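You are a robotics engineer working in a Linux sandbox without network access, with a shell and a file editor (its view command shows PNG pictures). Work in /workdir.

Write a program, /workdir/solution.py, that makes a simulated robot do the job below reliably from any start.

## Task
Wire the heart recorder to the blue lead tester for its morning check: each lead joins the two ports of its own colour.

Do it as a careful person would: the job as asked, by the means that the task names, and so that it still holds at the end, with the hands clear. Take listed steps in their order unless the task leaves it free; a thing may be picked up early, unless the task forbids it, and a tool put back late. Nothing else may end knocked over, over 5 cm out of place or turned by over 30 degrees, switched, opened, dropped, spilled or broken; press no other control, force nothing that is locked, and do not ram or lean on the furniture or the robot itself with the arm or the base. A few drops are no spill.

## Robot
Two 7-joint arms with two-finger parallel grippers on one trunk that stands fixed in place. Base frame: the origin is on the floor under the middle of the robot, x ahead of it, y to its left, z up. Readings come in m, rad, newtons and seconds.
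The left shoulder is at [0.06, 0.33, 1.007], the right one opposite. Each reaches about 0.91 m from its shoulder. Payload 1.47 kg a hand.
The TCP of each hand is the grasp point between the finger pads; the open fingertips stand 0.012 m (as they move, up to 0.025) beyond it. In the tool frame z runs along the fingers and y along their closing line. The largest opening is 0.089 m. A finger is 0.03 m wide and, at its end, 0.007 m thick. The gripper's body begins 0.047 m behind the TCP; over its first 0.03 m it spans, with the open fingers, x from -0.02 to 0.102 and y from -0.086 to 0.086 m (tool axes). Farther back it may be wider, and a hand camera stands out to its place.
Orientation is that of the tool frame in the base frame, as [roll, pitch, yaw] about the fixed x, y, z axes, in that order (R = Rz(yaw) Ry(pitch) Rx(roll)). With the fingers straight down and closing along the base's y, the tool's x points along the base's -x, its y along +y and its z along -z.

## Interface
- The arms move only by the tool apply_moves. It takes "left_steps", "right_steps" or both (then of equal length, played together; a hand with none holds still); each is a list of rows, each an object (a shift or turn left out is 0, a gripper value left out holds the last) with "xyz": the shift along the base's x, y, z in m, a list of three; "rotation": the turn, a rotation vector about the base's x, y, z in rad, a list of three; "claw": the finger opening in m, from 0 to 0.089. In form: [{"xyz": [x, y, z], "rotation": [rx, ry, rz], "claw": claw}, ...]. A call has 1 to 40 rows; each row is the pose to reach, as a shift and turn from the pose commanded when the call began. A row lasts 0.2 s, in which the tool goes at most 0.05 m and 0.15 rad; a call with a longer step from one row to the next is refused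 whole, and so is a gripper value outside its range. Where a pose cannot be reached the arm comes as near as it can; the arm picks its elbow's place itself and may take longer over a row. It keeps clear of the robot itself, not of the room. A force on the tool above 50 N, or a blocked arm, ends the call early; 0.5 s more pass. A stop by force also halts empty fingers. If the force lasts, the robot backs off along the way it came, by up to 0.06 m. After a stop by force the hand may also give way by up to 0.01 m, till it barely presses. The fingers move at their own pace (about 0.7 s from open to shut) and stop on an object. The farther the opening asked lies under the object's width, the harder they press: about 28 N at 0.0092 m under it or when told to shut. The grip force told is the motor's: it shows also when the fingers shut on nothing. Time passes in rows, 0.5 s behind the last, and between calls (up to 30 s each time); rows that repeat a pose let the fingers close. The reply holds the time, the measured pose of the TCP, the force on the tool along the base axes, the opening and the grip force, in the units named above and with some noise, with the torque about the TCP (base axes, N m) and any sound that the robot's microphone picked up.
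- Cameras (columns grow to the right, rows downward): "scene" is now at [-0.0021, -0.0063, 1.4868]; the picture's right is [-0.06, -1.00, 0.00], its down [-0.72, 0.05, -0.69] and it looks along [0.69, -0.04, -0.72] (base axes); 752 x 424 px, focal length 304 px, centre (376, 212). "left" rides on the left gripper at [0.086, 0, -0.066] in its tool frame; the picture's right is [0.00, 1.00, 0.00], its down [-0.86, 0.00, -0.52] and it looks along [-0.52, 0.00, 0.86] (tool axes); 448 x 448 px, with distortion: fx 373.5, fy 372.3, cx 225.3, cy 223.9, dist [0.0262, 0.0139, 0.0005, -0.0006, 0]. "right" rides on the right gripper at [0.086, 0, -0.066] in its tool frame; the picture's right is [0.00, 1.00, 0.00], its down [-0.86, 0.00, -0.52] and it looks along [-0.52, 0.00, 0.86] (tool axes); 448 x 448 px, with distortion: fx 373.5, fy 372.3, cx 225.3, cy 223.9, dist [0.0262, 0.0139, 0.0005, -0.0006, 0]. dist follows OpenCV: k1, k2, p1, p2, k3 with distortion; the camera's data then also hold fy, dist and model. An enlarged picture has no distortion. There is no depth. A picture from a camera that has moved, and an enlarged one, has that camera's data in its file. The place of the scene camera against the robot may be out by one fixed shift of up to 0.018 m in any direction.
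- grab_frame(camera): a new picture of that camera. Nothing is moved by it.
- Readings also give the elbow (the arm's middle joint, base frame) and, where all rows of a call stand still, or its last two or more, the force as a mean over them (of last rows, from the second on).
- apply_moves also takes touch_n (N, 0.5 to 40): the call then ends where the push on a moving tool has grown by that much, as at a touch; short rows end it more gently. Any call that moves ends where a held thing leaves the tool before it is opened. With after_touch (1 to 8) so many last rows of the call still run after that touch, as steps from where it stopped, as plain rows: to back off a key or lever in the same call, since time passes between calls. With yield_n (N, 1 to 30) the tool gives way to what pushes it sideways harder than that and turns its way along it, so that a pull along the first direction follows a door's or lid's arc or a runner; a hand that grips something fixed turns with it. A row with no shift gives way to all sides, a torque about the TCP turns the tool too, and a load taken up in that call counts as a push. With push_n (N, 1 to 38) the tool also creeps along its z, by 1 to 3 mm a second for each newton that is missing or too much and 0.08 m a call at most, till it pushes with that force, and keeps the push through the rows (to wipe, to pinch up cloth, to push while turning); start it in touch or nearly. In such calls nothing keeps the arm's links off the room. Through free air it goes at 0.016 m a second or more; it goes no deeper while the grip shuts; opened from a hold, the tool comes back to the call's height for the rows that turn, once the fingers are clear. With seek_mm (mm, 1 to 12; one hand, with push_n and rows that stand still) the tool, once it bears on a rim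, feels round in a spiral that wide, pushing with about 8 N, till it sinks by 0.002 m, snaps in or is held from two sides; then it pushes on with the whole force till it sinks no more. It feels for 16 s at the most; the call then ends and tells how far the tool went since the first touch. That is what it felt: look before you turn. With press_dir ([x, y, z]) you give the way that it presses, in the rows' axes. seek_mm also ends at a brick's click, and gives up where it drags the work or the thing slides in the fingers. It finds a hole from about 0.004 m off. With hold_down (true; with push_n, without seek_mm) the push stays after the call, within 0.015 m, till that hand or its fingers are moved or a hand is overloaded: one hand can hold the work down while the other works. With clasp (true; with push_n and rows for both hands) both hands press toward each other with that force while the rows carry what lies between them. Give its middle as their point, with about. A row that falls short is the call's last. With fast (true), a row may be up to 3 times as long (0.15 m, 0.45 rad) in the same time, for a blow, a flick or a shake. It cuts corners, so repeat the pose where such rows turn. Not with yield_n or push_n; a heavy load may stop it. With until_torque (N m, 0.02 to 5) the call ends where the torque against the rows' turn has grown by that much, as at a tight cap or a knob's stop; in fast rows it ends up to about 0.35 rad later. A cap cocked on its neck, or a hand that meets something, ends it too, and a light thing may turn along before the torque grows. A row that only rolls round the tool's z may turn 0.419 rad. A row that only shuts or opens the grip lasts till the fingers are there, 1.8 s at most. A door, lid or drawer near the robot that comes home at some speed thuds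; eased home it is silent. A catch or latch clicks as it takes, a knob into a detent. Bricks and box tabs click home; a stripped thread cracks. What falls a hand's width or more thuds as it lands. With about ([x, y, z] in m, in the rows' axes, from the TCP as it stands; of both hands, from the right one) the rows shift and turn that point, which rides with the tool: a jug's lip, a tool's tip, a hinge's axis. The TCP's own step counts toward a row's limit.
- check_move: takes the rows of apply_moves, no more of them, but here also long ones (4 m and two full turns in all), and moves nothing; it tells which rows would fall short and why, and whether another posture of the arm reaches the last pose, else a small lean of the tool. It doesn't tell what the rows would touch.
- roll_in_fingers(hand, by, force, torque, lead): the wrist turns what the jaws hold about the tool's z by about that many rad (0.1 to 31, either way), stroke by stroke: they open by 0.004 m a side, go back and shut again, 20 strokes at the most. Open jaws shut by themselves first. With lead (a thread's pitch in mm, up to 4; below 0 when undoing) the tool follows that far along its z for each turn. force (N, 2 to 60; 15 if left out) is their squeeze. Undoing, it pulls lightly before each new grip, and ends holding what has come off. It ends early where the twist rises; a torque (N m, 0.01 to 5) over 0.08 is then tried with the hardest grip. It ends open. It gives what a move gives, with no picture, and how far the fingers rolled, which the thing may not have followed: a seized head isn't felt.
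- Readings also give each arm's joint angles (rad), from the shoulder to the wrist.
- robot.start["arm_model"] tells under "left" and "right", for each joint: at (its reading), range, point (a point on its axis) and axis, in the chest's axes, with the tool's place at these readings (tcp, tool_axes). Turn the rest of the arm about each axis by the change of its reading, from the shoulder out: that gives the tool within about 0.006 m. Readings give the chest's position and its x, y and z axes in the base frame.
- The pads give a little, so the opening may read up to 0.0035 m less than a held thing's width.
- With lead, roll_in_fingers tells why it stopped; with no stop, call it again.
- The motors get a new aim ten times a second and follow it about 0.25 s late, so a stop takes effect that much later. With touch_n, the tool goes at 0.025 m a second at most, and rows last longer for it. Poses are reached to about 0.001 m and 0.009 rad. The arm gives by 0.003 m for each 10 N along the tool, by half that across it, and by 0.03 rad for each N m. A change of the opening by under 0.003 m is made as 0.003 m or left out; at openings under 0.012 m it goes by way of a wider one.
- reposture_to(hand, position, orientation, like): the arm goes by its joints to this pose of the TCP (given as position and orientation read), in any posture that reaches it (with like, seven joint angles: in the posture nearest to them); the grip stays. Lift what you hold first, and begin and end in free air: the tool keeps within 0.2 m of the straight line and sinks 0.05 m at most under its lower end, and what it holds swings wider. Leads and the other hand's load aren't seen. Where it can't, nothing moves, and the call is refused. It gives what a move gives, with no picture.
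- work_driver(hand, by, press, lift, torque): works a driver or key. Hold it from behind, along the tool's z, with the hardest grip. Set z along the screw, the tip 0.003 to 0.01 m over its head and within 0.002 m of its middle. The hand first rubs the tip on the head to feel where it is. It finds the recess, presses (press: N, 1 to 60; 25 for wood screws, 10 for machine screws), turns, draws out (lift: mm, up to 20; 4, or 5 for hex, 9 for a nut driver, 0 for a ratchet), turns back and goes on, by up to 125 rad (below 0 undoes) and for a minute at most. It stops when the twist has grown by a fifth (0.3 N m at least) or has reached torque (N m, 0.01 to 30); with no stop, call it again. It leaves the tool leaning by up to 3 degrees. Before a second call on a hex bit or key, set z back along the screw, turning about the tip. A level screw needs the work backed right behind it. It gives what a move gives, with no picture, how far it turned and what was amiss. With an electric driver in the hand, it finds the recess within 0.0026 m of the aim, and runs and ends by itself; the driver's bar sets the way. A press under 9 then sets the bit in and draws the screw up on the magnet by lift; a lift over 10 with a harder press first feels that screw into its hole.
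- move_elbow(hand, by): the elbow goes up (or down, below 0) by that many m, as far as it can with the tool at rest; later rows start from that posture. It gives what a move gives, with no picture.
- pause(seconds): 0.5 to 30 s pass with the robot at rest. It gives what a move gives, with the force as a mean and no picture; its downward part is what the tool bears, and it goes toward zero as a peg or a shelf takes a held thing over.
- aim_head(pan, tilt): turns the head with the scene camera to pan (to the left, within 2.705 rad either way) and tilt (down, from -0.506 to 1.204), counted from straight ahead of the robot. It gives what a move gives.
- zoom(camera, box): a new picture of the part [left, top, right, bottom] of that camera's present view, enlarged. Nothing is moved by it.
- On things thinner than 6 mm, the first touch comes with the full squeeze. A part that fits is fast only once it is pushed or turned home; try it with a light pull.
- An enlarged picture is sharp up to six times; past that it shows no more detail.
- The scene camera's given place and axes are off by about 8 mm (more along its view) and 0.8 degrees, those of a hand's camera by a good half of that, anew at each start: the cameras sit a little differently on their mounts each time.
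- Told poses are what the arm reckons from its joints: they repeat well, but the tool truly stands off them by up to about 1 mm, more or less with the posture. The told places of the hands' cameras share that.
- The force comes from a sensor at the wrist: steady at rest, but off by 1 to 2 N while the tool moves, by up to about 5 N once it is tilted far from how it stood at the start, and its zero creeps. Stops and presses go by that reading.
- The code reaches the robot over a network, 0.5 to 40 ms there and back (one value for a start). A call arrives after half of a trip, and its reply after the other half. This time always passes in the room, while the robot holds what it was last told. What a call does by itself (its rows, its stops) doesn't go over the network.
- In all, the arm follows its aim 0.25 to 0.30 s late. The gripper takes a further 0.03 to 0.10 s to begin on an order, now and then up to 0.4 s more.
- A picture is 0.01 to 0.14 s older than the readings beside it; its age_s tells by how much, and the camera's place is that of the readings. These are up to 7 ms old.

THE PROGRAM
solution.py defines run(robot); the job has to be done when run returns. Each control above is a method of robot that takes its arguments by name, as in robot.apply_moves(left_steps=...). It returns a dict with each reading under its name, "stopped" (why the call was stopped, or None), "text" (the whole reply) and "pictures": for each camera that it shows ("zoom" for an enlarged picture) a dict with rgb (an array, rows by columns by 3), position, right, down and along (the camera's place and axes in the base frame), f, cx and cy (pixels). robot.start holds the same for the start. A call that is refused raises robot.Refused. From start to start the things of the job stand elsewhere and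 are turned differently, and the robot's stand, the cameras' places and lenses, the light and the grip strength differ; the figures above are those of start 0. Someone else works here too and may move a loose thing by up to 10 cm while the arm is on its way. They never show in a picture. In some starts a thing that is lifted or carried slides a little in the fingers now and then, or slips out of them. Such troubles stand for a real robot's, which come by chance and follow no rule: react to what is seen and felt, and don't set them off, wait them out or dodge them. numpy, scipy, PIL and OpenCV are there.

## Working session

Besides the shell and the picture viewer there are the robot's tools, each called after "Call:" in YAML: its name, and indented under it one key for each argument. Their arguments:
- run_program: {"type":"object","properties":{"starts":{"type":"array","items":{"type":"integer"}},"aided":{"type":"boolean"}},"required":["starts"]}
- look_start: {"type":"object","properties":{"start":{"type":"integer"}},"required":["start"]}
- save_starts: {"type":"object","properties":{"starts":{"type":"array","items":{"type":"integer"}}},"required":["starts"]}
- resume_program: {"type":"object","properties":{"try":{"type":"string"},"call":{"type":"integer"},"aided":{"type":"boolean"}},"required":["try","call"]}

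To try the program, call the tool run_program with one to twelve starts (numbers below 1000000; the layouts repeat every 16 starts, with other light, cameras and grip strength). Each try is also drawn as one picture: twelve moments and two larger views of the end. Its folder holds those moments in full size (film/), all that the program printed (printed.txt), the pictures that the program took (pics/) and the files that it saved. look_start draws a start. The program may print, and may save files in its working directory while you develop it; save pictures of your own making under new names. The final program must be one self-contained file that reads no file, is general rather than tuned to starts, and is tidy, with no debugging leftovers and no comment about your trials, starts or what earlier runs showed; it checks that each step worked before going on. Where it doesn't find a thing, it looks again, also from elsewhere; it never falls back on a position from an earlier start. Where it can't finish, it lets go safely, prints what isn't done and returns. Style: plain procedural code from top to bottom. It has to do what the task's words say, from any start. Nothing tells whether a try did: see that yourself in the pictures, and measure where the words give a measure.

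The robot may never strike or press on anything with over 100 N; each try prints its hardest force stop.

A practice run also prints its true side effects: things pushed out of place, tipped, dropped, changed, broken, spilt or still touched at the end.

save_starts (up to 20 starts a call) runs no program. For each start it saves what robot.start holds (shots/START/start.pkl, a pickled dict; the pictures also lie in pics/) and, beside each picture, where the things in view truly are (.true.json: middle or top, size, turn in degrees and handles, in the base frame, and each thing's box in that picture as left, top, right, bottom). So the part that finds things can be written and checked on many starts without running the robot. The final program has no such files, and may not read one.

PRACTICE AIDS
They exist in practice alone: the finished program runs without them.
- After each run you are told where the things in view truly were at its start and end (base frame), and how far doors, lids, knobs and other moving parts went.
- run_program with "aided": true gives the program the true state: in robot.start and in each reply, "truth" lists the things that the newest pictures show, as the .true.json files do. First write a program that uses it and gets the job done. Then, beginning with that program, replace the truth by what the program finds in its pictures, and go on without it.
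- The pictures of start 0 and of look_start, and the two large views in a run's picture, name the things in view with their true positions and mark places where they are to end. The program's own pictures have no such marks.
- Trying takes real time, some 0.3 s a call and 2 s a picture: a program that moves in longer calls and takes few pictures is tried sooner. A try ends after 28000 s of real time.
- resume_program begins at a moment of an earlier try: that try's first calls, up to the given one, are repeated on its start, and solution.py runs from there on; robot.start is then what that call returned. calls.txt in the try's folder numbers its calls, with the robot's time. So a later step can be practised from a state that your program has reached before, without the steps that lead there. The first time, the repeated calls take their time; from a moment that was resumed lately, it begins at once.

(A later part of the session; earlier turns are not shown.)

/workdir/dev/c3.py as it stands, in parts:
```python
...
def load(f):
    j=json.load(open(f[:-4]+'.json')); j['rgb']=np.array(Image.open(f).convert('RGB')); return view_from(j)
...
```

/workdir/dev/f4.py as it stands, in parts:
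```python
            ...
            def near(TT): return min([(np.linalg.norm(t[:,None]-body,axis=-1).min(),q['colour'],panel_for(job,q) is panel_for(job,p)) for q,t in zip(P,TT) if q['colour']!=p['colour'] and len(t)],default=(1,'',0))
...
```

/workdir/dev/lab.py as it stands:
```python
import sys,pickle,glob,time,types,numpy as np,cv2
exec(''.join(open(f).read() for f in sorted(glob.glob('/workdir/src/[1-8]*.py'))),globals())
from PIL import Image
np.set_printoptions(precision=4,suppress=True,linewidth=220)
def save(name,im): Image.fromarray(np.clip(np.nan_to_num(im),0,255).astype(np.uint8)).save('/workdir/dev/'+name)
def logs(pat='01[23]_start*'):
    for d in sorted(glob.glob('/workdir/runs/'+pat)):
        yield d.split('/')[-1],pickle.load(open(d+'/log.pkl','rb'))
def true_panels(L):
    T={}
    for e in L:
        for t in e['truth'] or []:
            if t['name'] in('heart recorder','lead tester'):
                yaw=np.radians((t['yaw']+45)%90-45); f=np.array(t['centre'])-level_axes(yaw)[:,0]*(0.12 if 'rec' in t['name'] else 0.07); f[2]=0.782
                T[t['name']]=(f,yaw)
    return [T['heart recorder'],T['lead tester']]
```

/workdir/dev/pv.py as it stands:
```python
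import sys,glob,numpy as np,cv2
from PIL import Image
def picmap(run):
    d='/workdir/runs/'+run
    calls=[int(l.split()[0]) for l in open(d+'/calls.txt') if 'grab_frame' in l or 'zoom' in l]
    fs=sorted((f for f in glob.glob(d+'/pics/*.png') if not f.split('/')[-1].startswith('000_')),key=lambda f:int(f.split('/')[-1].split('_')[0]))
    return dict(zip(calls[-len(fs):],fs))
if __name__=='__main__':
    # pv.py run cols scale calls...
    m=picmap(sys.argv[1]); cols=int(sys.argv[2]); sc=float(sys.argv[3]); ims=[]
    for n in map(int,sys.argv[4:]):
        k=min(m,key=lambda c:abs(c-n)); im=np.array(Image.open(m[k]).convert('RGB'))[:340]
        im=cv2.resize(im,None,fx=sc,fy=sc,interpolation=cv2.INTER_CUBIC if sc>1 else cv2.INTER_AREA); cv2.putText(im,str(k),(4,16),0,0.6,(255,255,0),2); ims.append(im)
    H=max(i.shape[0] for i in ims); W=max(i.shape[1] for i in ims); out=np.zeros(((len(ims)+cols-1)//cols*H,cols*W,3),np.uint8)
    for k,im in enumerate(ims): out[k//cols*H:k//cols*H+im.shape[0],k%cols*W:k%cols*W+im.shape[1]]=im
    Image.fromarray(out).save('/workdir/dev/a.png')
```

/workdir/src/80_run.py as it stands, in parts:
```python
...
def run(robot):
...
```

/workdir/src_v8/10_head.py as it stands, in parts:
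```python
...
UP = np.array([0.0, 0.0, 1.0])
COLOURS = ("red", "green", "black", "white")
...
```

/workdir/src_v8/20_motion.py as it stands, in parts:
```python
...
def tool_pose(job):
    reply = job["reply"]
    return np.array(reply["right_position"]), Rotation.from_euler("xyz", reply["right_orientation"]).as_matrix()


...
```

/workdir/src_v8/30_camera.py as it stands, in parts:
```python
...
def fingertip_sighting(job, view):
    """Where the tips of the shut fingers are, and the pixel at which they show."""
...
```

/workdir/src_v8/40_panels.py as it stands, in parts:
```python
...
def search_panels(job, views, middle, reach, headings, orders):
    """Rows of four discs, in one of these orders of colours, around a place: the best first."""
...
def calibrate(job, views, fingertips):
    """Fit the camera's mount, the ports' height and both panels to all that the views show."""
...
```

View /workdir/dev/a.png

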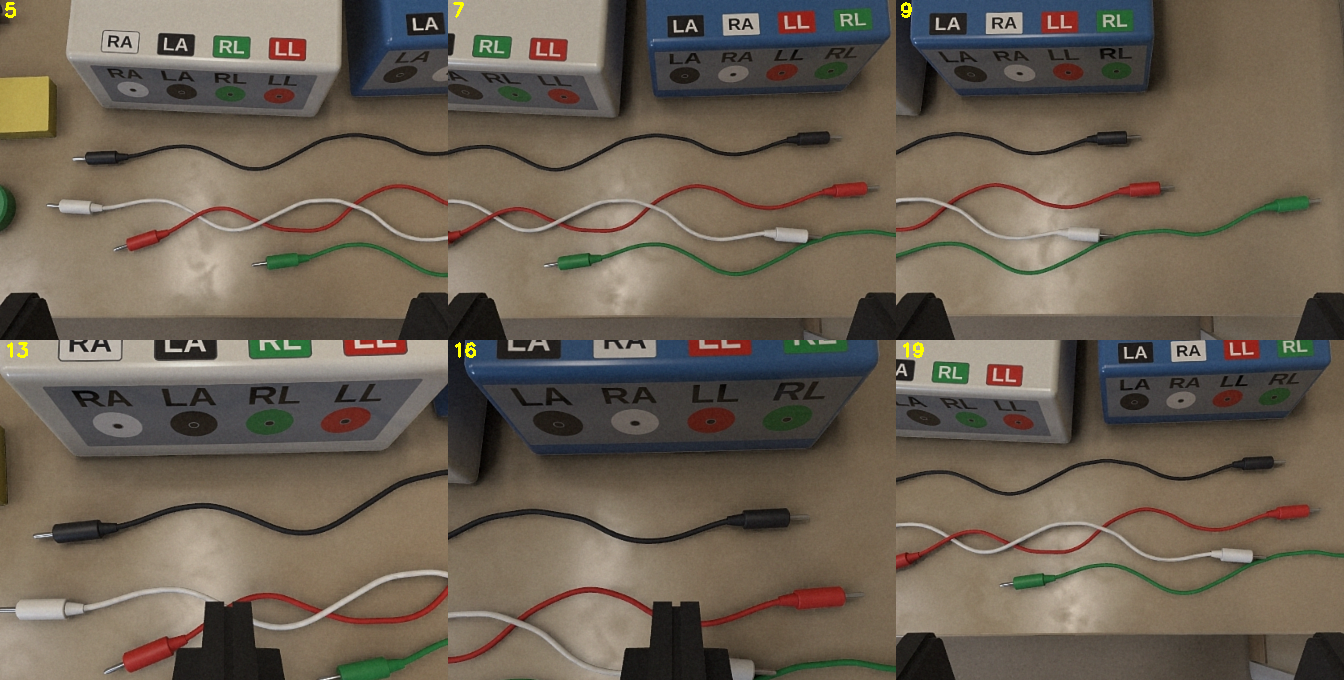

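```bash
cd /workdir/dev && cat > h2.py <<'E'
from lab import *
from c3 import load
import os
headings, orders = np.radians(np.arange(-32, 33, 4)), list(itertools.permutations(COLOURS))
TRUE=[('white','black','green','red'),('black','white','red','green')]
def best(found,near=None):
    s={}
    for p in found:
        if near is None or abs(p['middle'][1]-near[1])<0.11: s.setdefault(p['order'],p['score'])
    return s
out={}
runs=[d for d in sorted(glob.glob('/workdir/runs/0[34]*')) if os.path.exists(d+'/calls.txt') and open(d+'/calls.txt').readline().startswith('1 ') and os.path.isdir(d+'/pics')]
for d in runs[int(sys.argv[1])::2]:
    fs=sorted((f for f in glob.glob(d+'/pics/*right.png') if not f.split('/')[-1].startswith('000_')),key=lambda f:int(f.split('/')[-1].split('_')[0]))[:12]
    if len(fs)<8 or int(fs[0].split('/')[-1].split('_')[0])>30: continue
    V=[load(f) for f in fs]; n=next((i for i,v in enumerate(V) if v['position'][2]<V[0]['position'][2]-0.03),None)
    if not n: continue
    job={'mount':np.zeros(6),'bench':0.74}
    found=search_panels(job,V[:n],np.array([0.72,-0.1,0.782]),(0.15,0.4),headings,orders)
    P=sorted([found[0], next(p for p in found if abs(p["middle"][1] - found[0]["middle"][1]) > 0.16)],key=lambda p:-p['middle'][1])
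    R=[]
    for k,p in enumerate(P):
        r={'wide':best(search_panels(job,V[:n],p['middle'],(0.03,0.09),p['heading']+np.radians([-8,-4,0,4,8]),orders))}
        for dz in(-0.008,-0.004,0,0.004,0.008): r[dz]=best(search_panels(job,V[n+k:n+k+1],p['middle']+dz*UP,(0.03,0.09),p['heading']+np.radians([-8,-4,0,4,8]),orders))
        R.append(r)
    out[d.split('/')[-1]]=R
pickle.dump(out,open('/tmp/h2_%s.pkl'%sys.argv[1],'wb'))
E
(timeout 570 python3 h2.py 0 2>&1 | tail -3) & (timeout 570 python3 h2.py 1 2>&1 | tail -3); wait
cat > h3.py <<'E'
import pickle,numpy as np
D={**pickle.load(open('/tmp/h2_0.pkl','rb')),**pickle.load(open('/tmp/h2_1.pkl','rb'))}
TRUE=[('white','black','green','red'),('black','white','red','green')]
print(len(D))
M={'wide':lambda r,o:r['wide'][o],'near':lambda r,o:r[0][o],'sum':lambda r,o:(r[0][o]+r['wide'][o])/2,
   'nearz':lambda r,o:max(r[z][o] for z in r if z!='wide'),'nearz3':lambda r,o:max(r[z][o] for z in (-0.008,0,0.008)),'sumz':lambda r,o:(r['wide'][o]+max(r[z][o] for z in r if z!='wide'))/2}
for name,f in M.items():
    m=sorted((round(float(f(r,TRUE[k])-max(f(r,o) for o in r[0] if o!=TRUE[k])),2),round(float(f(r,TRUE[k])),2),run[9:]+'rt'[k]) for run,R in D.items() for k,r in enumerate(R))
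    print(name,m[:7],'median',m[len(m)//2][0])
E
python3 h3.py
```

```text
36
wide [(-0.1, 0.71, '1001t'), (-0.1, 0.71, '89t'), (-0.07, 0.71, '73t'), (-0.01, 0.72, '56t'), (-0.01, 0.72, '8008t'), (0.06, 0.79, '48r'), (0.06, 0.83, '51t')] median 0.14
near [(-0.04, 0.68, '7007r'), (0.03, 0.73, '71r'), (0.04, 0.67, '7007t'), (0.07, 0.86, '67r'), (0.08, 0.7, '60t'), (0.08, 0.73, '2002r'), (0.08, 0.81, '60r')] median 0.18
sum [(0.04, 0.83, '1001t'), (0.05, 0.79, '71r'), (0.05, 0.83, '89t'), (0.06, 0.77, '7007r'), (0.06, 0.82, '73t'), (0.07, 0.74, '7007t'), (0.09, 0.84, '60r')] median 0.17
nearz [(0.09, 0.82, '2002r'), (0.12, 0.8, '7007t'), (0.12, 0.85, '7007r'), (0.12, 0.89, '50r'), (0.12, 0.95, '1001t'), (0.13, 0.83, '48r'), (0.13, 0.88, '79r')] median 0.18
nearz3 [(0.1, 0.76, '67t'), (0.11, 0.88, '1001r'), (0.11, 0.9, '67r'), (0.12, 0.8, '7007t'), (0.12, 0.82, '2002r'), (0.12, 0.85, '7007r'), (0.12, 0.87, '79r')] median 0.18
sumz [(0.03, 0.83, '1001t'), (0.04, 0.83, '89t'), (0.06, 0.83, '73t'), (0.1, 0.81, '48r'), (0.11, 0.8, '2002r'), (0.11, 0.83, '8008t'), (0.11, 0.86, '71r')] median 0.16
```

```bash
cd /workdir/dev && cat > h4.py <<'E'
from lab import *
from c3 import load
import os
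from scipy.spatial.transform import Rotation
headings, orders = np.radians(np.arange(-32, 33, 4)), list(itertools.permutations(COLOURS))
TRUE=[('white','black','green','red'),('black','white','red','green')]
CAM=np.array([[0,1,0],[-0.857,0,-0.515],[-0.515,0,0.857]]).T
def reply(v):
    tool=v['axes']@CAM.T; return {'right_position':v['position']-tool@[0.086,0,-0.066],'right_orientation':Rotation.from_matrix(tool).as_euler('xyz')}
runs=[d for d in sorted(glob.glob('/workdir/runs/0[34]*')) if os.path.exists(d+'/calls.txt') and open(d+'/calls.txt').readline().startswith('1 ') and os.path.isdir(d+'/pics')]
if len(sys.argv)>2: runs=[d for d in runs if d.split('start')[1] in sys.argv[2:]]
for d in runs[int(sys.argv[1])::2]:
    fs=sorted((f for f in glob.glob(d+'/pics/*right.png') if not f.split('/')[-1].startswith('000_')),key=lambda f:int(f.split('/')[-1].split('_')[0]))[:12]
    if len(fs)<8 or int(fs[0].split('/')[-1].split('_')[0])>30: continue
    V=[load(f) for f in fs]; n=next((i for i,v in enumerate(V) if v['position'][2]<V[0]['position'][2]-0.03),None)
    if not n: continue
    job={'mount':np.zeros(6),'bench':0.74}; t0=time.process_time()
    found=search_panels(job,V[:n],np.array([0.72,-0.1,0.782]),(0.15,0.4),headings,orders)
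    job['panels']=sorted([found[0], next(p for p in found if abs(p["middle"][1] - found[0]["middle"][1]) > 0.16)],key=lambda p:-p['middle'][1])
    tips=[]
    for v in V[n:n+2]: job['reply']=reply(v); tips.append(fingertip_sighting(job,v))
    line=[]
    for it in range(2):
        for k,p in enumerate(job['panels']):
            F=search_panels(job,V[n+k:n+k+1],p['middle'],(0.11,0.11),headings,orders); p.update(F[0])
            t=next(f['score'] for f in F if f['order']==TRUE[k]); w=next(f['score'] for f in F if f['order']!=TRUE[k]); line.append('%.2f(%+.2f)'%(t,t-w))
        calibrate(job,V[:n+2],tips); line.append('b%.4f'%job['bench']); line.append(str((job['mount']*1000).round(1)))
    print(d.split('start')[1],*line,'%.0fs'%(time.process_time()-t0),flush=True)
E
(timeout 570 python3 h4.py 0 > /tmp/h40 2>&1) & (timeout 570 python3 h4.py 1 > /tmp/h41 2>&1); wait; cat /tmp/h40 /tmp/h41 | cut -c1-190
```

```text
51 0.93(+0.21) 0.85(+0.19) b0.7349 [-7.8 -2.7  0.5 -0.5  4.7  0.2] 0.95(+0.20) 0.84(+0.17) b0.7348 [-7.8 -2.7  0.5 -0.5  4.9  0.1] 6s
60 0.81(+0.08) 0.70(+0.08) b0.7521 [-2.3  0.6  0.1  4.2 -4.8  1.2] 0.94(+0.20) 0.92(+0.20) b0.7520 [-2.3  0.6  0.1  3.8 -5.2  1.3] 5s
73 0.91(+0.16) 0.94(+0.14) b0.7362 [-2.   2.9 -0.2  1.7 -6.1 -1. ] 0.93(+0.16) 0.95(+0.14) b0.7361 [-2.   2.9 -0.2  1.7 -6.3 -1. ] 5s
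48 0.75(+0.10) 0.92(+0.18) b0.7321 [-3.2  4.5  0.1 -0.  -4.9 -0. ] 0.87(+0.17) 0.95(+0.19) b0.7321 [-3.1  4.5  0.1 -0.  -5.1  0. ] 5s
50 0.89(+0.20) 0.85(+0.15) b0.7392 [ 6.8 -4.8  0.7 -0.6 -0.6  7.1] 0.81(+0.13) 0.79(+0.12) b0.7390 [ 6.8 -4.8  0.7 -0.7 -0.9  6.8] 6s
79 0.87(+0.21) 0.85(+0.18) b0.7366 [-1.3  4.7 -0.4 -3.   4.5  1.5] 0.90(+0.21) 0.88(+0.20) b0.7365 [-1.3  4.7 -0.4 -2.9  4.7  1.5] 5s
53 0.73(+0.11) 0.73(+0.13) b0.7263 [ 1.  -1.9  0.5 -7.8 -1.7  2.5] 0.94(+0.19) 0.84(+0.16) b0.7262 [ 0.9 -1.9  0.4 -7.3 -1.   2.5] 6s
58 0.93(+0.19) 0.81(+0.14) b0.7371 [-6.3 -0.3  0.2 -4.3 -3.7 -1.8] 0.94(+0.19) 0.84(+0.18) b0.7370 [-6.3 -0.3  0.2 -4.2 -4.  -1.9] 6s
61 0.92(+0.14) 0.91(+0.21) b0.7433 [ 1.4 -0.7 -0.  -3.4  5.1 -1.7] 0.94(+0.19) 0.93(+0.21) b0.7433 [ 1.4 -0.7 -0.  -3.5  5.1 -1.8] 5s
67 0.86(+0.07) 0.75(+0.09) b0.7455 [-0.5  0.2  0.1  1.7 -3.4  2.3] 0.92(+0.20) 0.88(+0.21) b0.7455 [-0.5  0.2  0.1  1.6 -3.5  2.3] 5s
71 0.73(+0.03) 0.83(+0.14) b0.7525 [-2.5 -6.8  0.7  0.5 -4.9 -5.7] 0.85(+0.20) 0.93(+0.22) b0.7527 [-2.5 -6.8  0.7 -0.2 -4.9 -6. ] 5s
92 0.86(+0.13) 0.86(+0.19) b0.7457 [-1.2 -2.4  0.4 -4.4  3.1 -2.9] 0.93(+0.20) 0.92(+0.20) b0.7456 [-1.2 -2.4  0.4 -4.5  2.9 -2.9] 5s
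1001 0.88(+0.14) 0.95(+0.14) b0.7371 [-3.   1.2 -0.1  4.   8.4 -2.3] 0.93(+0.17) 0.95(+0.16) b0.7371 [-3.   1.2 -0.1  4.   8.3 -2.3] 6s
12014 0.94(+0.19) 0.93(+0.20) b0.7400 [-1.7  2.9  0.  -4.  -3.4  3.3] 0.95(+0.19) 0.93(+0.21) b0.7400 [-1.7  2.9  0.  -4.1 -3.4  3.3] 5s
3003 0.93(+0.21) 0.82(+0.14) b0.7392 [ 0.1  4.8 -0.9  0.7  1.5  5.9] 0.93(+0.20) 0.92(+0.22) b0.7392 [ 0.   4.8 -0.9  0.7  1.6  6. ] 5s
5005 0.94(+0.19) 0.92(+0.21) b0.7394 [ 5.9 -1.9  0.1 -6.4 -4.5  6.2] 0.94(+0.18) 0.93(+0.20) b0.7394 [ 5.9 -1.9  0.1 -6.4 -4.5  6.2] 5s
7007 0.68(-0.04) 0.67(+0.04) b0.7515 [-0.4  3.6 -0.   4.1 -5.1 -1.3] 0.85(+0.16) 0.84(+0.16) b0.7522 [-0.2  3.5 -0.1  3.7 -7.2 -1.9] 5s
9008 0.87(+0.18) 0.92(+0.19) b0.7446 [ 6.1  0.1  0.2  4.2 11.3 -1. ] 0.88(+0.21) 0.95(+0.20) b0.7446 [ 6.   0.1  0.2  4.2 11.5 -1. ] 5s
54 0.88(+0.13) 0.86(+0.14) b0.7472 [ -2.1  -3.7   0.4   1.2 -10.7  -5.9] 0.95(+0.20) 0.95(+0.21) b0.7472 [ -2.1  -3.8   0.4   1.1 -10.9  -6. ] 6s
63 0.74(+0.11) 0.71(+0.09) b0.7301 [ 0.8  0.3  0.1 -1.3  1.2  4.6] 0.90(+0.21) 0.88(+0.20) b0.7302 [ 0.8  0.3  0.1 -1.1  1.2  4.7] 5s
84 0.94(+0.21) 0.94(+0.21) b0.7353 [-0.2  1.8 -0.5 -2.2 -6.4  1.3] 0.94(+0.21) 0.95(+0.21) b0.7353 [-0.2  1.8 -0.5 -2.  -6.5  1.3] 5s
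100 0.94(+0.19) 0.95(+0.21) b0.7433 [ 3.1  1.4 -0.4  3.5 -7.7 -2.3] 0.95(+0.18) 0.95(+0.20) b0.7433 [ 3.1  1.4 -0.4  3.6 -7.8 -2.4] 5s
49 0.93(+0.21) 0.88(+0.17) b0.7349 [-0.9 -2.1  0.1 -7.9 -1.2 -5.5] 0.94(+0.16) 0.92(+0.22) b0.7349 [-0.9 -2.1  0.1 -7.8 -1.1 -5.5] 5s
76 0.94(+0.18) 0.90(+0.19) b0.7451 [ 1.1  0.8 -0.1  3.4  1.1 11.4] 0.94(+0.21) 0.94(+0.20) b0.7450 [ 1.1  0.8 -0.1  3.3  1.1 11.5] 5s
116 0.95(+0.20) 0.95(+0.21) b0.7389 [  1.7   0.7   0.3   5.5 -12.5  -1.6] 0.95(+0.19) 0.95(+0.21) b0.7388 [  1.7   0.6   0.2   5.1 -12.3  -1.3] 5s
56 0.85(+0.14) 0.94(+0.22) b0.7405 [ 3.6 -0.2  0.   2.2 -2.7  5.1] 0.92(+0.20) 0.94(+0.22) b0.7406 [ 3.6 -0.2  0.   2.2 -2.7  5.1] 5s
59 0.92(+0.21) 0.90(+0.20) b0.7346 [-1.9  1.9 -0.5 -0.6 -5.7 -2.7] 0.94(+0.20) 0.92(+0.22) b0.7346 [-1.9  2.  -0.5 -0.5 -5.6 -2.7] 5s
62 0.93(+0.18) 0.91(+0.21) b0.7416 [-2.2 -3.5  0.3 -5.9  3.1  3.2] 0.94(+0.19) 0.92(+0.20) b0.7416 [-2.2 -3.5  0.3 -6.   3.2  3.2] 5s
70 0.86(+0.12) 0.82(+0.13) b0.7504 [ 6.1  4.2 -0.2 -3.5 -4.5 -2.6] 0.95(+0.19) 0.95(+0.21) b0.7505 [ 6.1  4.2 -0.2 -3.6 -4.3 -2.7] 5s
89 0.91(+0.16) 0.95(+0.13) b0.7359 [-1.7 -0.3  0.2 11.9 -7.5  1.3] 0.93(+0.16) 0.96(+0.14) b0.7359 [-1.7 -0.3  0.2 12.  -7.6  1.3] 5s
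10005 0.88(+0.09) 0.81(+0.12) b0.7476 [ 2.4 -1.   0.4  9.1 -3.3  5.3] 0.95(+0.16) 0.79(+0.11) b0.7476 [ 2.4 -1.   0.4  8.9 -3.5  5.4] 5s
11015 0.90(+0.22) 0.82(+0.16) b0.7361 [-0.1  0.2 -0.1 -6.2 11.  -2.3] 0.87(+0.22) 0.88(+0.19) b0.7360 [-0.1  0.2 -0.1 -6.2 11.1 -2.2] 6s
2002 0.73(+0.08) 0.77(+0.15) b0.7320 [-3.8 -0.7  0.2  2.9 -0.4  0. ] 0.83(+0.12) 0.85(+0.18) b0.7319 [-3.7 -0.7  0.2  3.1 -0.6  0.1] 5s
4004 0.90(+0.21) 0.95(+0.20) b0.7385 [ 5.2 -2.9  0.5  9.7 -7.   5.8] 0.94(+0.19) 0.95(+0.21) b0.7380 [ 5.1 -3.   0.4  8.5 -5.9  7. ] 5s
6006 0.94(+0.20) 0.95(+0.20) b0.7398 [ 1.1 -5.9  0.9  7.2 -3.5  0.8] 0.95(+0.19) 0.95(+0.20) b0.7398 [ 1.1 -5.9  0.9  7.2 -3.5  0.8] 5s
8008 0.88(+0.15) 0.92(+0.22) b0.7372 [-2.5 -4.2  0.7  1.9 -8.4 -2.8] 0.91(+0.22) 0.94(+0.22) b0.7372 [-2.5 -4.2  0.7  1.9 -8.4 -2.9] 5s
```

```bash
cd /workdir/dev && cat > h5.py <<'E'
import sys,json,numpy as np
from pv import picmap
run=sys.argv[1]; m=picmap(run); L=[l.split() for l in open('/workdir/runs/%s/calls.txt'%run)]
line=[];t=0
for n,s,_,name,*r in L:
    n=int(n); dt=float(s)-t; t=float(s)
    if name=='grab_frame':
        p=json.load(open(m[n][:-4]+'.json'))['position']; line.append('[%d %.2f,%.2f,%.2f]'%(n,*p))
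    else: line.append(('r' if name[0]=='r' else '')+'%.1f'%dt)
    if name=='grab_frame' and p[2]<1.05: print(' '.join(line)); line=[]
E
python3 h5.py 042_start9008 | cut -c1-420
```

```text
2.2 r5.0 r4.3 r1.0 [5 0.53,0.01,1.10] r1.5 [7 0.53,-0.13,1.10] r1.6 [9 0.53,-0.27,1.10] 5.9 r1.8 r1.7 [13 0.58,0.04,0.99]
r1.6 r1.1 [16 0.57,-0.18,0.99]
2.2 r2.0 [19 0.51,-0.10,1.10] r1.9 [21 0.51,-0.29,1.10] r1.8 r1.8 [24 0.51,0.09,1.10] 2.5 r1.5 r1.2 4.0 4.2 1.4 r1.9 4.7 4.3 1.5 1.5 r2.3 [37 0.51,-0.10,1.10] r1.9 [39 0.51,-0.29,1.10] r1.8 r2.0 [42 0.51,0.09,1.10] r5.8 r1.7 [45 0.65,-0.26,0.98]
2.6 r1.4 4.1 0.9 2.8 0.8 1.2 1.4 3.3 3.1 r1.2 r1.2 3.5 1.8 0.8 0.9 1.9 3.1 3.1 1.4 r2.6 [67 0.51,-0.29,1.10] r1.8 [69 0.51,-0.10,1.10] r2.0 [71 0.51,0.09,1.10] r5.8 r1.3 r1.5 [75 0.65,-0.33,0.98]
3.5 3.0 r1.3 2.9 4.0 1.0 3.2 0.8 1.0 1.3 2.8 4.0 r1.1 2.8 1.6 0.8 0.9 1.9 3.0 3.1 1.4 r1.8 r2.1 [99 0.51,-0.29,1.10] r1.8 [101 0.51,-0.10,1.10] r1.9 [103 0.51,0.09,1.10] r6.4 r1.8 [106 0.58,-0.23,0.98]
3.1 r1.0 4.1 0.9 3.2 0.8 1.0 1.2 2.7 1.4 r0.9 1.4 r1.0 1.3 r1.1 1.3 r1.7 [124 0.63,-0.16,0.93]
1.9 1.2 [127 0.65,-0.17,0.91]
1.6 2.6 1.2 0.8 0.9 1.6 1.2 1.1 1.2 1.2 1.1 1.4 1.0 1.1 1.0 1.2 1.1 1.2 1.2 8.6 8.5 8.6 8.6 8.5 8.6 1.4 1.8 1.8 2.7 2.7 1.5 r2.5 [160 0.51,-0.10,1.10] r1.9 [162 0.51,-0.29,1.10] r2.6 r1.8 [165 0.51,0.09,1.10] r5.9 r1.1 r2.1 [169 0.57,-0.32,0.98]
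3.0 r0.9 4.0 1.0 3.2 0.8 0.9 1.3 2.6 2.1 2.1 r1.1 2.1 r1.4 [184 0.62,-0.21,0.93]
1.9 1.2 [187 0.64,-0.21,0.91]
1.6 2.6 1.2 0.7 1.0 1.4 1.1 1.2 1.2 1.1 1.2 1.4 0.9 1.2 1.2 1.1 1.2 1.2 1.1 8.6 8.6 8.6 8.5 1.4 1.0 1.8 2.7 2.7 1.4 r2.7 [218 0.51,-0.29,1.10] r2.6 [220 0.51,-0.10,1.10] r1.8 [222 0.51,0.09,1.10] r5.5 r1.4 [225 0.59,-0.29,0.98]
2.8 r0.9 4.0 1.0 3.1 0.8 0.9 1.3 3.3 3.7 3.7 r1.4 [238 0.63,-0.12,0.95]
2.5 1.2 [241 0.65,-0.12,0.91]
1.6 2.5 1.2 0.8 0.9 1.6 1.1 1.2 1.2 1.1 1.2 1.4 0.9 1.2 1.0 1.2 1.1 1.2 1.2 8.5 8.6 8.6 8.6 8.5 8.6 1.4 1.5 1.8 2.7 r1.0 2.7 1.4 r2.5 [275 0.51,-0.10,1.10] r2.0 [277 0.51,-0.29,1.10] r1.8 r1.8 [280 0.51,0.09,1.10] r6.3 r1.2 r1.6 [284 0.53,-0.34,0.98]
3.0 r1.0 4.1 1.0 3.1 0.8 0.9 2.0 2.7 1.6 r0.9 1.8 r1.0 1.6 r1.3 1.6 r1.2 [302 0.62,-0.25,0.93]
2.1 1.1 [305 0.64,-0.25,0.91]
1.7 2.7 1.1 0.8 1.0 1.3 1.2 1.2 1.1 1.2 1.2 1.3 1.0 1.2 0.9 1.2 1.2 1.2 1.1 8.6 8.6 8.6 8.6 1.4 1.0 1.8 2.6 2.7 1.4 r3.0 [336 0.51,-0.29,1.10] r1.8 [338 0.51,-0.10,1.10] r1.9 [340 0.51,0.09,1.10] r7.6 2.9 [343 0.61,0.05,0.98]
3.0 r1.2 4.1 0.9 3.4 0.8 1.1 1.0 2.4 1.0 1.4 r1.3 1.6 r1.4 2.8 3.1 0.7 1.0 1.8 3.3 3.3 1.1 r2.4 r2.6 [368 0.51,0.09,1.10] r2.0 [370 0.51,-0.10,1.10] r1.9 [372 0.51,-0.29,1.10] r6.2 r3.6 2.9 [376 0.61,0.05,0.98]
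3.3 r1.5 4.1 0.9 3.3 0.7 1.0 1.4 2.7 1.6 r1.4 2.8 2.8 0.7 1.0 1.8 3.3 3.3 r1.0 1.4 r3.0 r2.3 [399 0.51,-0.10,1.10] r1.8 [401 0.51,0.09,1.10] r2.0 r1.8 [404 0.51,-0.29,1.10] r5.8 r3.4 2.9 [408 0.62,0.02,0.98]
3.6 r1.2 4.1 0.9 3.3 0.8 0.9 1.2 2.8 1.7 r1.5 1.8 r2.2 [422 0.63,-0.04,0.93]
2.0 1.2 [425 0.65,-0.04,0.91]
1.6 2.6 1.2 1.2 0.7 1.1 1.4 1.1 1.2 1.2 1.1 1.2 1.0 1.1 1.0 1.2 1.1 1.2 1.2 1.1 1.2 1.2 1.1 8.6 8.6 8.6 1.5 1.0 1.8 2.7 r1.2 2.7 1.1 r2.6 [460 0.51,-0.10,1.10] r1.9 [462 0.51,0.09,1.10] r2.0 r2.0 [465 0.51,-0.29,1.10] r5.1 r3.9 r1.2 [469 0.62,0.10,0.98]
3.4 r0.9 4.1 0.9 3.2 0.7 1.0 1.2 2.7 1.7 r1.2 1.5 r1.9 [483 0.63,0.05,0.93]
2.0 1.2 [486 0.65,0.05,0.91]
1.8 2.6 1.2 0.8 0.9 1.4 1.2 1.1 1.2 1.2 1.2 1.1 1.2 8.6 1.5 1.0 1.2 0.9 1.2 1.2 1.1 1.2 1.2 1.1 8.6 8.6 8.6 8.6 1.5 1.0 1.8 2.7 r1.1 2.7 r1.8 2.2 r1.8 [524 0.51,0.09,1.10] r1.9 [526 0.51,-0.10,1.10] r1.8 [528 0.51,-0.29,1.10] r4.4 r3.9 1.3 r1.4 [533 0.58,0.13,0.98]
3.3 r1.1 4.0 1.0 3.2 0.8 1.0 1.2 2.7 1.6 r1.4 1.6 r1.2 1.4 r1.4 2.2 r2.3 [551 0.63,0.09,0.93]
2.0 1.2 [554 0.65,0.09,0.91]
1.6 2.8 1.2 0.7 1.0 1.6 1.1 0.8 1.0 1.3 2.0 1.2 1.1 1.2 1.2 1.3 1.0 1.2 0.9 1.2 1.2 1.1 1.2 1.2 8.5 8.6 8.6 8.6 1.4 0.9 1.8 2.7 r1.0 2.7 1.4 r2.3 [591 0.51,0.09,1.10] r2.0 [593 0.51,-0.10,1.10] r2.0 [595 0.51,-0.29,1.10] r4.3 r3.9 3.0 [599 0.55,0.04,0.98]
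3.6 r1.0 4.1 0.9 3.2 0.7 1.0 1.2 2.8 1.3 1.4 r1.8 1.6 r1.6 1.4 r2.1 [616 0.63,0.00,0.93]
2.0 1.1 [619 0.65,0.00,0.91]
```

View /workdir/runs/042_start9008/film.png

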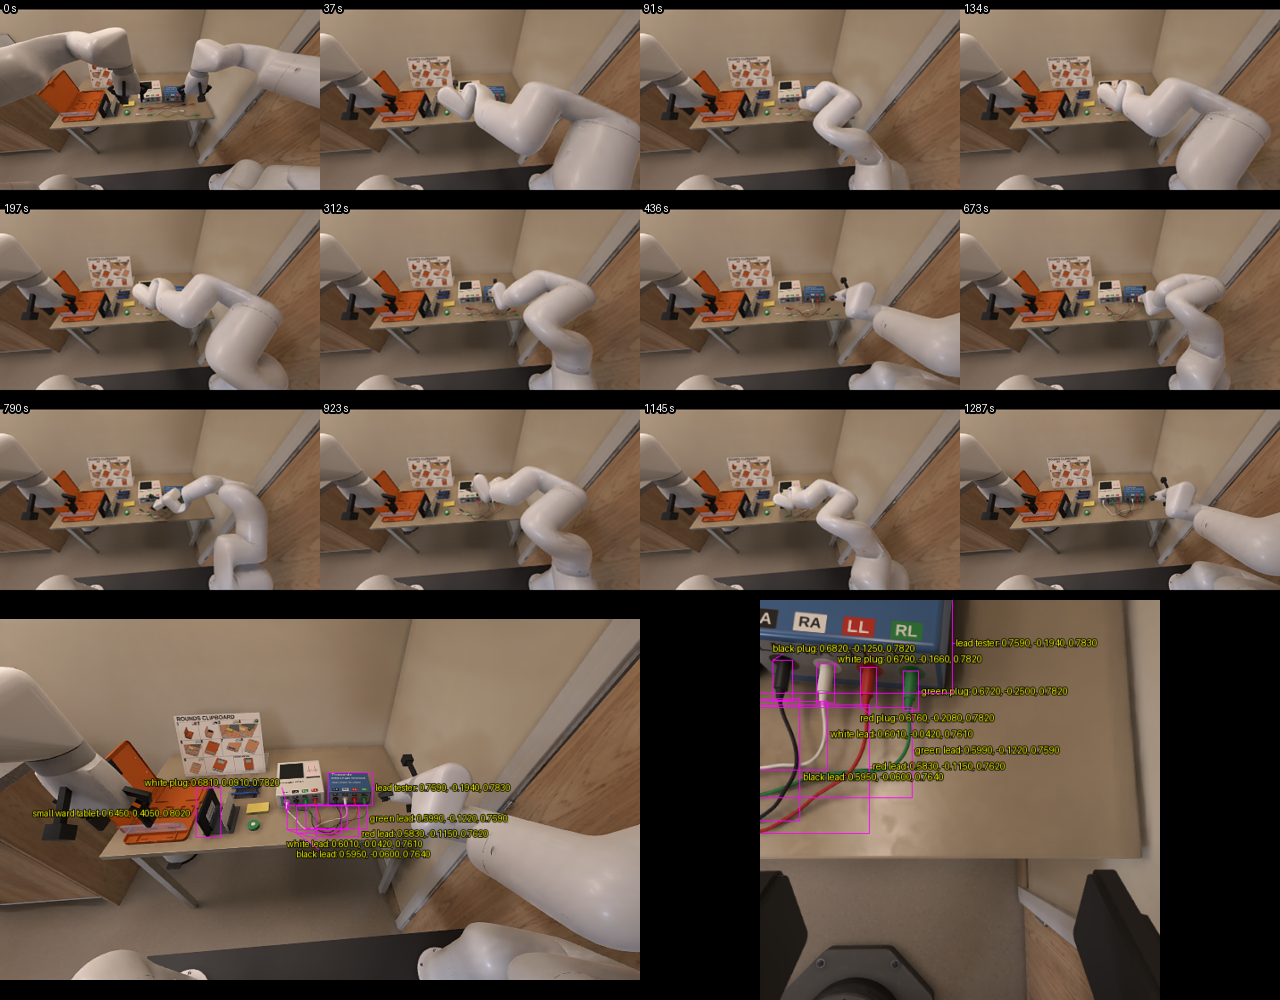

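```bash
cd /workdir && ls && ls src dev && cat build.sh && wc -l src/* && cat src/40_panels.py
```

```text
__pycache__
build.sh
dev
final_v1.py
pics
runs
shots
solution.py
src
src_v1
src_v2
src_v3
src_v4
src_v5
src_v6
src_v7
src_v8
start0
dev:
a.png
b.png
c1.py
c2.py
c3.py
c4.py
c5.py
c6.py
c7.py
c8.py
c9.py
d1.py
d2.py
d3.py
d4.py
d5.py
d6.py
d7.py
d8.py
d9.py
dv.py
e1.py
e2.py
e3.py
e4.py
e5.py
e6.py
e7.py
e8.py
ed.py
exp_common.py
f1.py
f2.py
f3.py
f4.py
f5.py
f6.py
g1.py
g2.py
g3.py
g4.py
g5.py
g6.py
g7.py
g8.py
g9.py
h1.py
h2.py
h3.py
h4.py
h5.py
ik2.py
kin.py
lab.py
last.py
lay.py
m1.py
m2.py
mkr.py
mkx.py
mont.py
montage.py
near.py
o1.txt
o2.txt
p1.py
p2.py
p3.py
p4.py
p5.py
p6.py
p7.py
panels16.pkl
prof.py
pv.py
rb.py
scene0.png
scene1.png
seat.py
sol_030.py
sum.py
t1.py
t2.py
t3.py
t4.py
t5.py
t6.py
t7.py
t8.py
tail.py
util.py
x1.py
x10.py
x11.py
x12.py
x13.py
x14.py
x2.py
x20.py
x21.py
x3.py
x4.py
x5.py
x6.py
x7.py
x8.py
x9.py
x_head.py

src:
10_head.py
20_motion.py
30_camera.py
40_panels.py
50_plugs.py
60_grasp.py
70_insert.py
80_run.py
#!/bin/sh
cd /workdir; if [ "$1" = final ]; then cat src/*.py > solution.py; else cat src/*.py dev/tail.py > solution.py; fi
python3 -m py_compile solution.py && wc -l solution.py
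   89 src/10_head.py
  262 src/20_motion.py
   77 src/30_camera.py
  132 src/40_panels.py
  229 src/50_plugs.py
  256 src/60_grasp.py
  206 src/70_insert.py
  158 src/80_run.py
 1409 total


# ---------------------------------------------------------------- finding the ports

def disc_outline(heading, count):
    angles = (np.arange(count) + 0.5) * 2 * np.pi / count
    spokes = [level_axes(heading) @ [0, np.cos(angle), np.sin(angle)] for angle in angles]
    return [(DISC_RADIUS * spoke, spoke) for spoke in spokes]


def port_place(panel, colour):
    return panel["middle"] + level_axes(panel["heading"])[:, 1] * (1.5 - panel["order"].index(colour)) * PORT_PITCH


def outward(job, panel):
    """The way from the other device to this one: 1 to the left, -1 to the right."""
    return 1 if panel is job["panels"][0] else -1


def search_panels(job, views, middle, reach, headings, orders):
    """Rows of four discs, in one of these orders of colours, around a place: the best first."""
    found = []
    for heading in headings:
        ahead, left, _ = level_axes(heading).T
        centres = grid(middle, steps(ahead, reach[0], 0.0015), steps(-left, reach[1] + 1.5 * PORT_PITCH, PORT_PITCH / 14))
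        scores = np.max([outline_scores(job, view, centres, disc_outline(heading, 8), 0.003) for view in views], axis=0)
        width = scores.shape[1] - 3 * 14
        for order in orders:
            rows = np.mean([scores[:, 14 * slot:14 * slot + width, COLOURS.index(colour)]
                            for slot, colour in enumerate(order)], axis=0)
            for _ in range(2):
                i, j = np.unravel_index(rows.argmax(), rows.shape)
                found.append({"score": rows[i, j], "middle": centres[i, j + 21], "heading": heading, "order": order})
                rows[:, max(0, j - 50):j + 50] = -1
    return sorted(found, key=lambda panel: -panel["score"])


def disc_sightings(job, view, panel):
    """The pixel of each of the panel's discs that shows clearly, by its colour."""
    plane = (UP, level_axes(panel["heading"])[:, 1])
    outline = disc_outline(panel["heading"], 32)
    fits = {colour: fit_outline(job, view, port_place(panel, colour), plane, 0.009, outline, colour) for colour in COLOURS}
    return {colour: project(job["mount"], view, centre) for colour, (centre, score) in fits.items() if score > 0.3}


def moved_panel(panel, change):
    return dict(panel, middle=panel["middle"] + [change[0], change[1], 0], heading=panel["heading"] + change[2])


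def calibrate(job, views, fingertips):
    """Fit the camera's mount, the ports' height and both panels to all that the views show."""
    discs = [(view, number, colour, pixel) for view in views for number, panel in enumerate(job["panels"])
             for colour, pixel in disc_sightings(job, view, panel).items()]

    def misfit(unknown):
        mount, rise = unknown[:6], unknown[6] * UP
        panels = [moved_panel(panel, change) for panel, change in zip(job["panels"], unknown[7:].reshape(-1, 3))]
        errors = [project(mount, view, port_place(panels[number], colour) + rise) - pixel
                  for view, number, colour, pixel in discs]
        errors += [3 * (project(mount, view, place) - pixel) for view, place, pixel in fingertips]
        return np.concatenate(errors + [mount[:3] / 0.004, mount[3:] / 0.008])

    unknown = least_squares(misfit, np.r_[job["mount"], np.zeros(7)], loss="soft_l1", x_scale=0.001).x
    job["mount"] = unknown[:6]
    job["bench"] += unknown[6]
    for panel, change in zip(job["panels"], unknown[7:].reshape(-1, 3)):
        panel.update(moved_panel(panel, change))
        panel["middle"][2] += unknown[6]


def refit_panel(job, views, panel, colour=None):
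    """Follow a small shift of the panel, minding one port above all. Tells the colours of the discs seen."""
    discs = [(view, name, pixel) for view in views for name, pixel in disc_sightings(job, view, panel).items()]

    def misfit(change):
        errors = [(project(job["mount"], view, port_place(moved_panel(panel, change), name)) - pixel)
                  * (5 if name == colour else 0.5) for view, name, pixel in discs]
        return np.concatenate(errors + [change / [0.02, 0.02, 0.02]])

    panel.update(moved_panel(panel, least_squares(misfit, np.zeros(3), loss="soft_l1", x_scale=0.001).x))
    return [name for _, name, _ in discs]


def track_panel(job, views, panel):
    """Search around the panel's last place, and follow it if it has been moved. Tells if it had."""
    headings = panel["heading"] + np.radians(np.arange(-20, 21, 5))
    best = search_panels(job, views, panel["middle"], (0.11, 0.11), headings, [panel["order"]])[0]
    same = search_panels(job, views, panel["middle"], (0.003, 0.003), [panel["heading"]], [panel["order"]])[0]
    if best["score"] < max(0.45, same["score"] + 0.12):
        return False
    panel.update(best)
    refit_panel(job, views, panel)
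    return True


def find_panels(job):
    """Look over the bench for both rows of ports, look at each from near and calibrate. Tells if both were found."""
    headings, orders = np.radians(np.arange(-32, 33, 4)), list(itertools.permutations(COLOURS))
    views, panels, fingertips = [], [], []
    for stations in (((0.51, 0.01), (0.51, -0.13), (0.51, -0.27)), ((0.58, -0.27), (0.58, -0.06), (0.58, 0.15)),
                     ((0.44, 0.15), (0.44, -0.06), (0.44, -0.27))):
        views += [take_view(job) for x, y in stations if travel(job, np.array([x, y, job["bench"] + 0.25]), 0)]
        if views:
            found = search_panels(job, views, np.array([0.72, -0.1, job["bench"] + PORT_HEIGHT]), (0.15, 0.4), headings, orders)
            panels = [found[0], next(panel for panel in found if abs(panel["middle"][1] - found[0]["middle"][1]) > 0.16)]
            if panels[1]["score"] > 0.55:
                break
    else:
        return False
    job["panels"] = sorted(panels, key=lambda panel: -panel["middle"][1])
    job["right bound"] = min(job["right bound"], job["panels"][1]["middle"][1] - 1.5 * PORT_PITCH - 0.13)
    set_claw(job, 0)
    blueness = []
    for panel in job["panels"]:
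        axes = level_axes(panel["heading"])
        for shift in ((-0.14, 0, 0.10), (-0.17, 0, 0.15), (-0.14, 0.05, 0.15)):
            if travel(job, panel["middle"] + axes @ shift, panel["heading"]):
                break
        views.append(take_view(job))
        fingertips.append(fingertip_sighting(job, views[-1]))
        panel.update(search_panels(job, views[-1:], panel["middle"], (0.11, 0.11), headings, orders)[0], plugged={})
        rim = colours_at(job, views[-1], grid(panel["middle"] + 0.040 * UP, steps(UP, 0.003, 0.001), steps(axes[:, 1], 0.08, 0.002)))
        blueness.append(np.nanmedian(rim[..., 2] - rim[..., 0]))
    for panel, blue in zip(job["panels"], blueness):
        if blue == max(blueness):
            panel.update(name="tester", size=TESTER_SIZE, push=LIGHT_PUSH)
        else:
            panel.update(name="recorder", size=RECORDER_SIZE, push=PUSH)
    if min(panel["score"] for panel in job["panels"]) < 0.55:
        return False
    calibrate(job, views, fingertips)
    return True
```

```bash
cd /workdir && cat dev/h4.py
```

```text
from lab import *
from c3 import load
import os
from scipy.spatial.transform import Rotation
headings, orders = np.radians(np.arange(-32, 33, 4)), list(itertools.permutations(COLOURS))
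TRUE=[('white','black','green','red'),('black','white','red','green')]
CAM=np.array([[0,1,0],[-0.857,0,-0.515],[-0.515,0,0.857]]).T
def reply(v):
    tool=v['axes']@CAM.T; return {'right_position':v['position']-tool@[0.086,0,-0.066],'right_orientation':Rotation.from_matrix(tool).as_euler('xyz')}
runs=[d for d in sorted(glob.glob('/workdir/runs/0[34]*')) if os.path.exists(d+'/calls.txt') and open(d+'/calls.txt').readline().startswith('1 ') and os.path.isdir(d+'/pics')]
if len(sys.argv)>2: runs=[d for d in runs if d.split('start')[1] in sys.argv[2:]]
for d in runs[int(sys.argv[1])::2]:
    fs=sorted((f for f in glob.glob(d+'/pics/*right.png') if not f.split('/')[-1].startswith('000_')),key=lambda f:int(f.split('/')[-1].split('_')[0]))[:12]
    if len(fs)<8 or int(fs[0].split('/')[-1].split('_')[0])>30: continue
    V=[load(f) for f in fs]; n=next((i for i,v in enumerate(V) if v['position'][2]<V[0]['position'][2]-0.03),None)
    if not n: continue
    job={'mount':np.zeros(6),'bench':0.74}; t0=time.process_time()
    found=search_panels(job,V[:n],np.array([0.72,-0.1,0.782]),(0.15,0.4),headings,orders)
    job['panels']=sorted([found[0], next(p for p in found if abs(p["middle"][1] - found[0]["middle"][1]) > 0.16)],key=lambda p:-p['middle'][1])
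    tips=[]
    for v in V[n:n+2]: job['reply']=reply(v); tips.append(fingertip_sighting(job,v))
    line=[]
    for it in range(2):
        for k,p in enumerate(job['panels']):
            F=search_panels(job,V[n+k:n+k+1],p['middle'],(0.11,0.11),headings,orders); p.update(F[0])
            t=next(f['score'] for f in F if f['order']==TRUE[k]); w=next(f['score'] for f in F if f['order']!=TRUE[k]); line.append('%.2f(%+.2f)'%(t,t-w))
        calibrate(job,V[:n+2],tips); line.append('b%.4f'%job['bench']); line.append(str((job['mount']*1000).round(1)))
    print(d.split('start')[1],*line,'%.0fs'%(time.process_time()-t0),flush=True)
```

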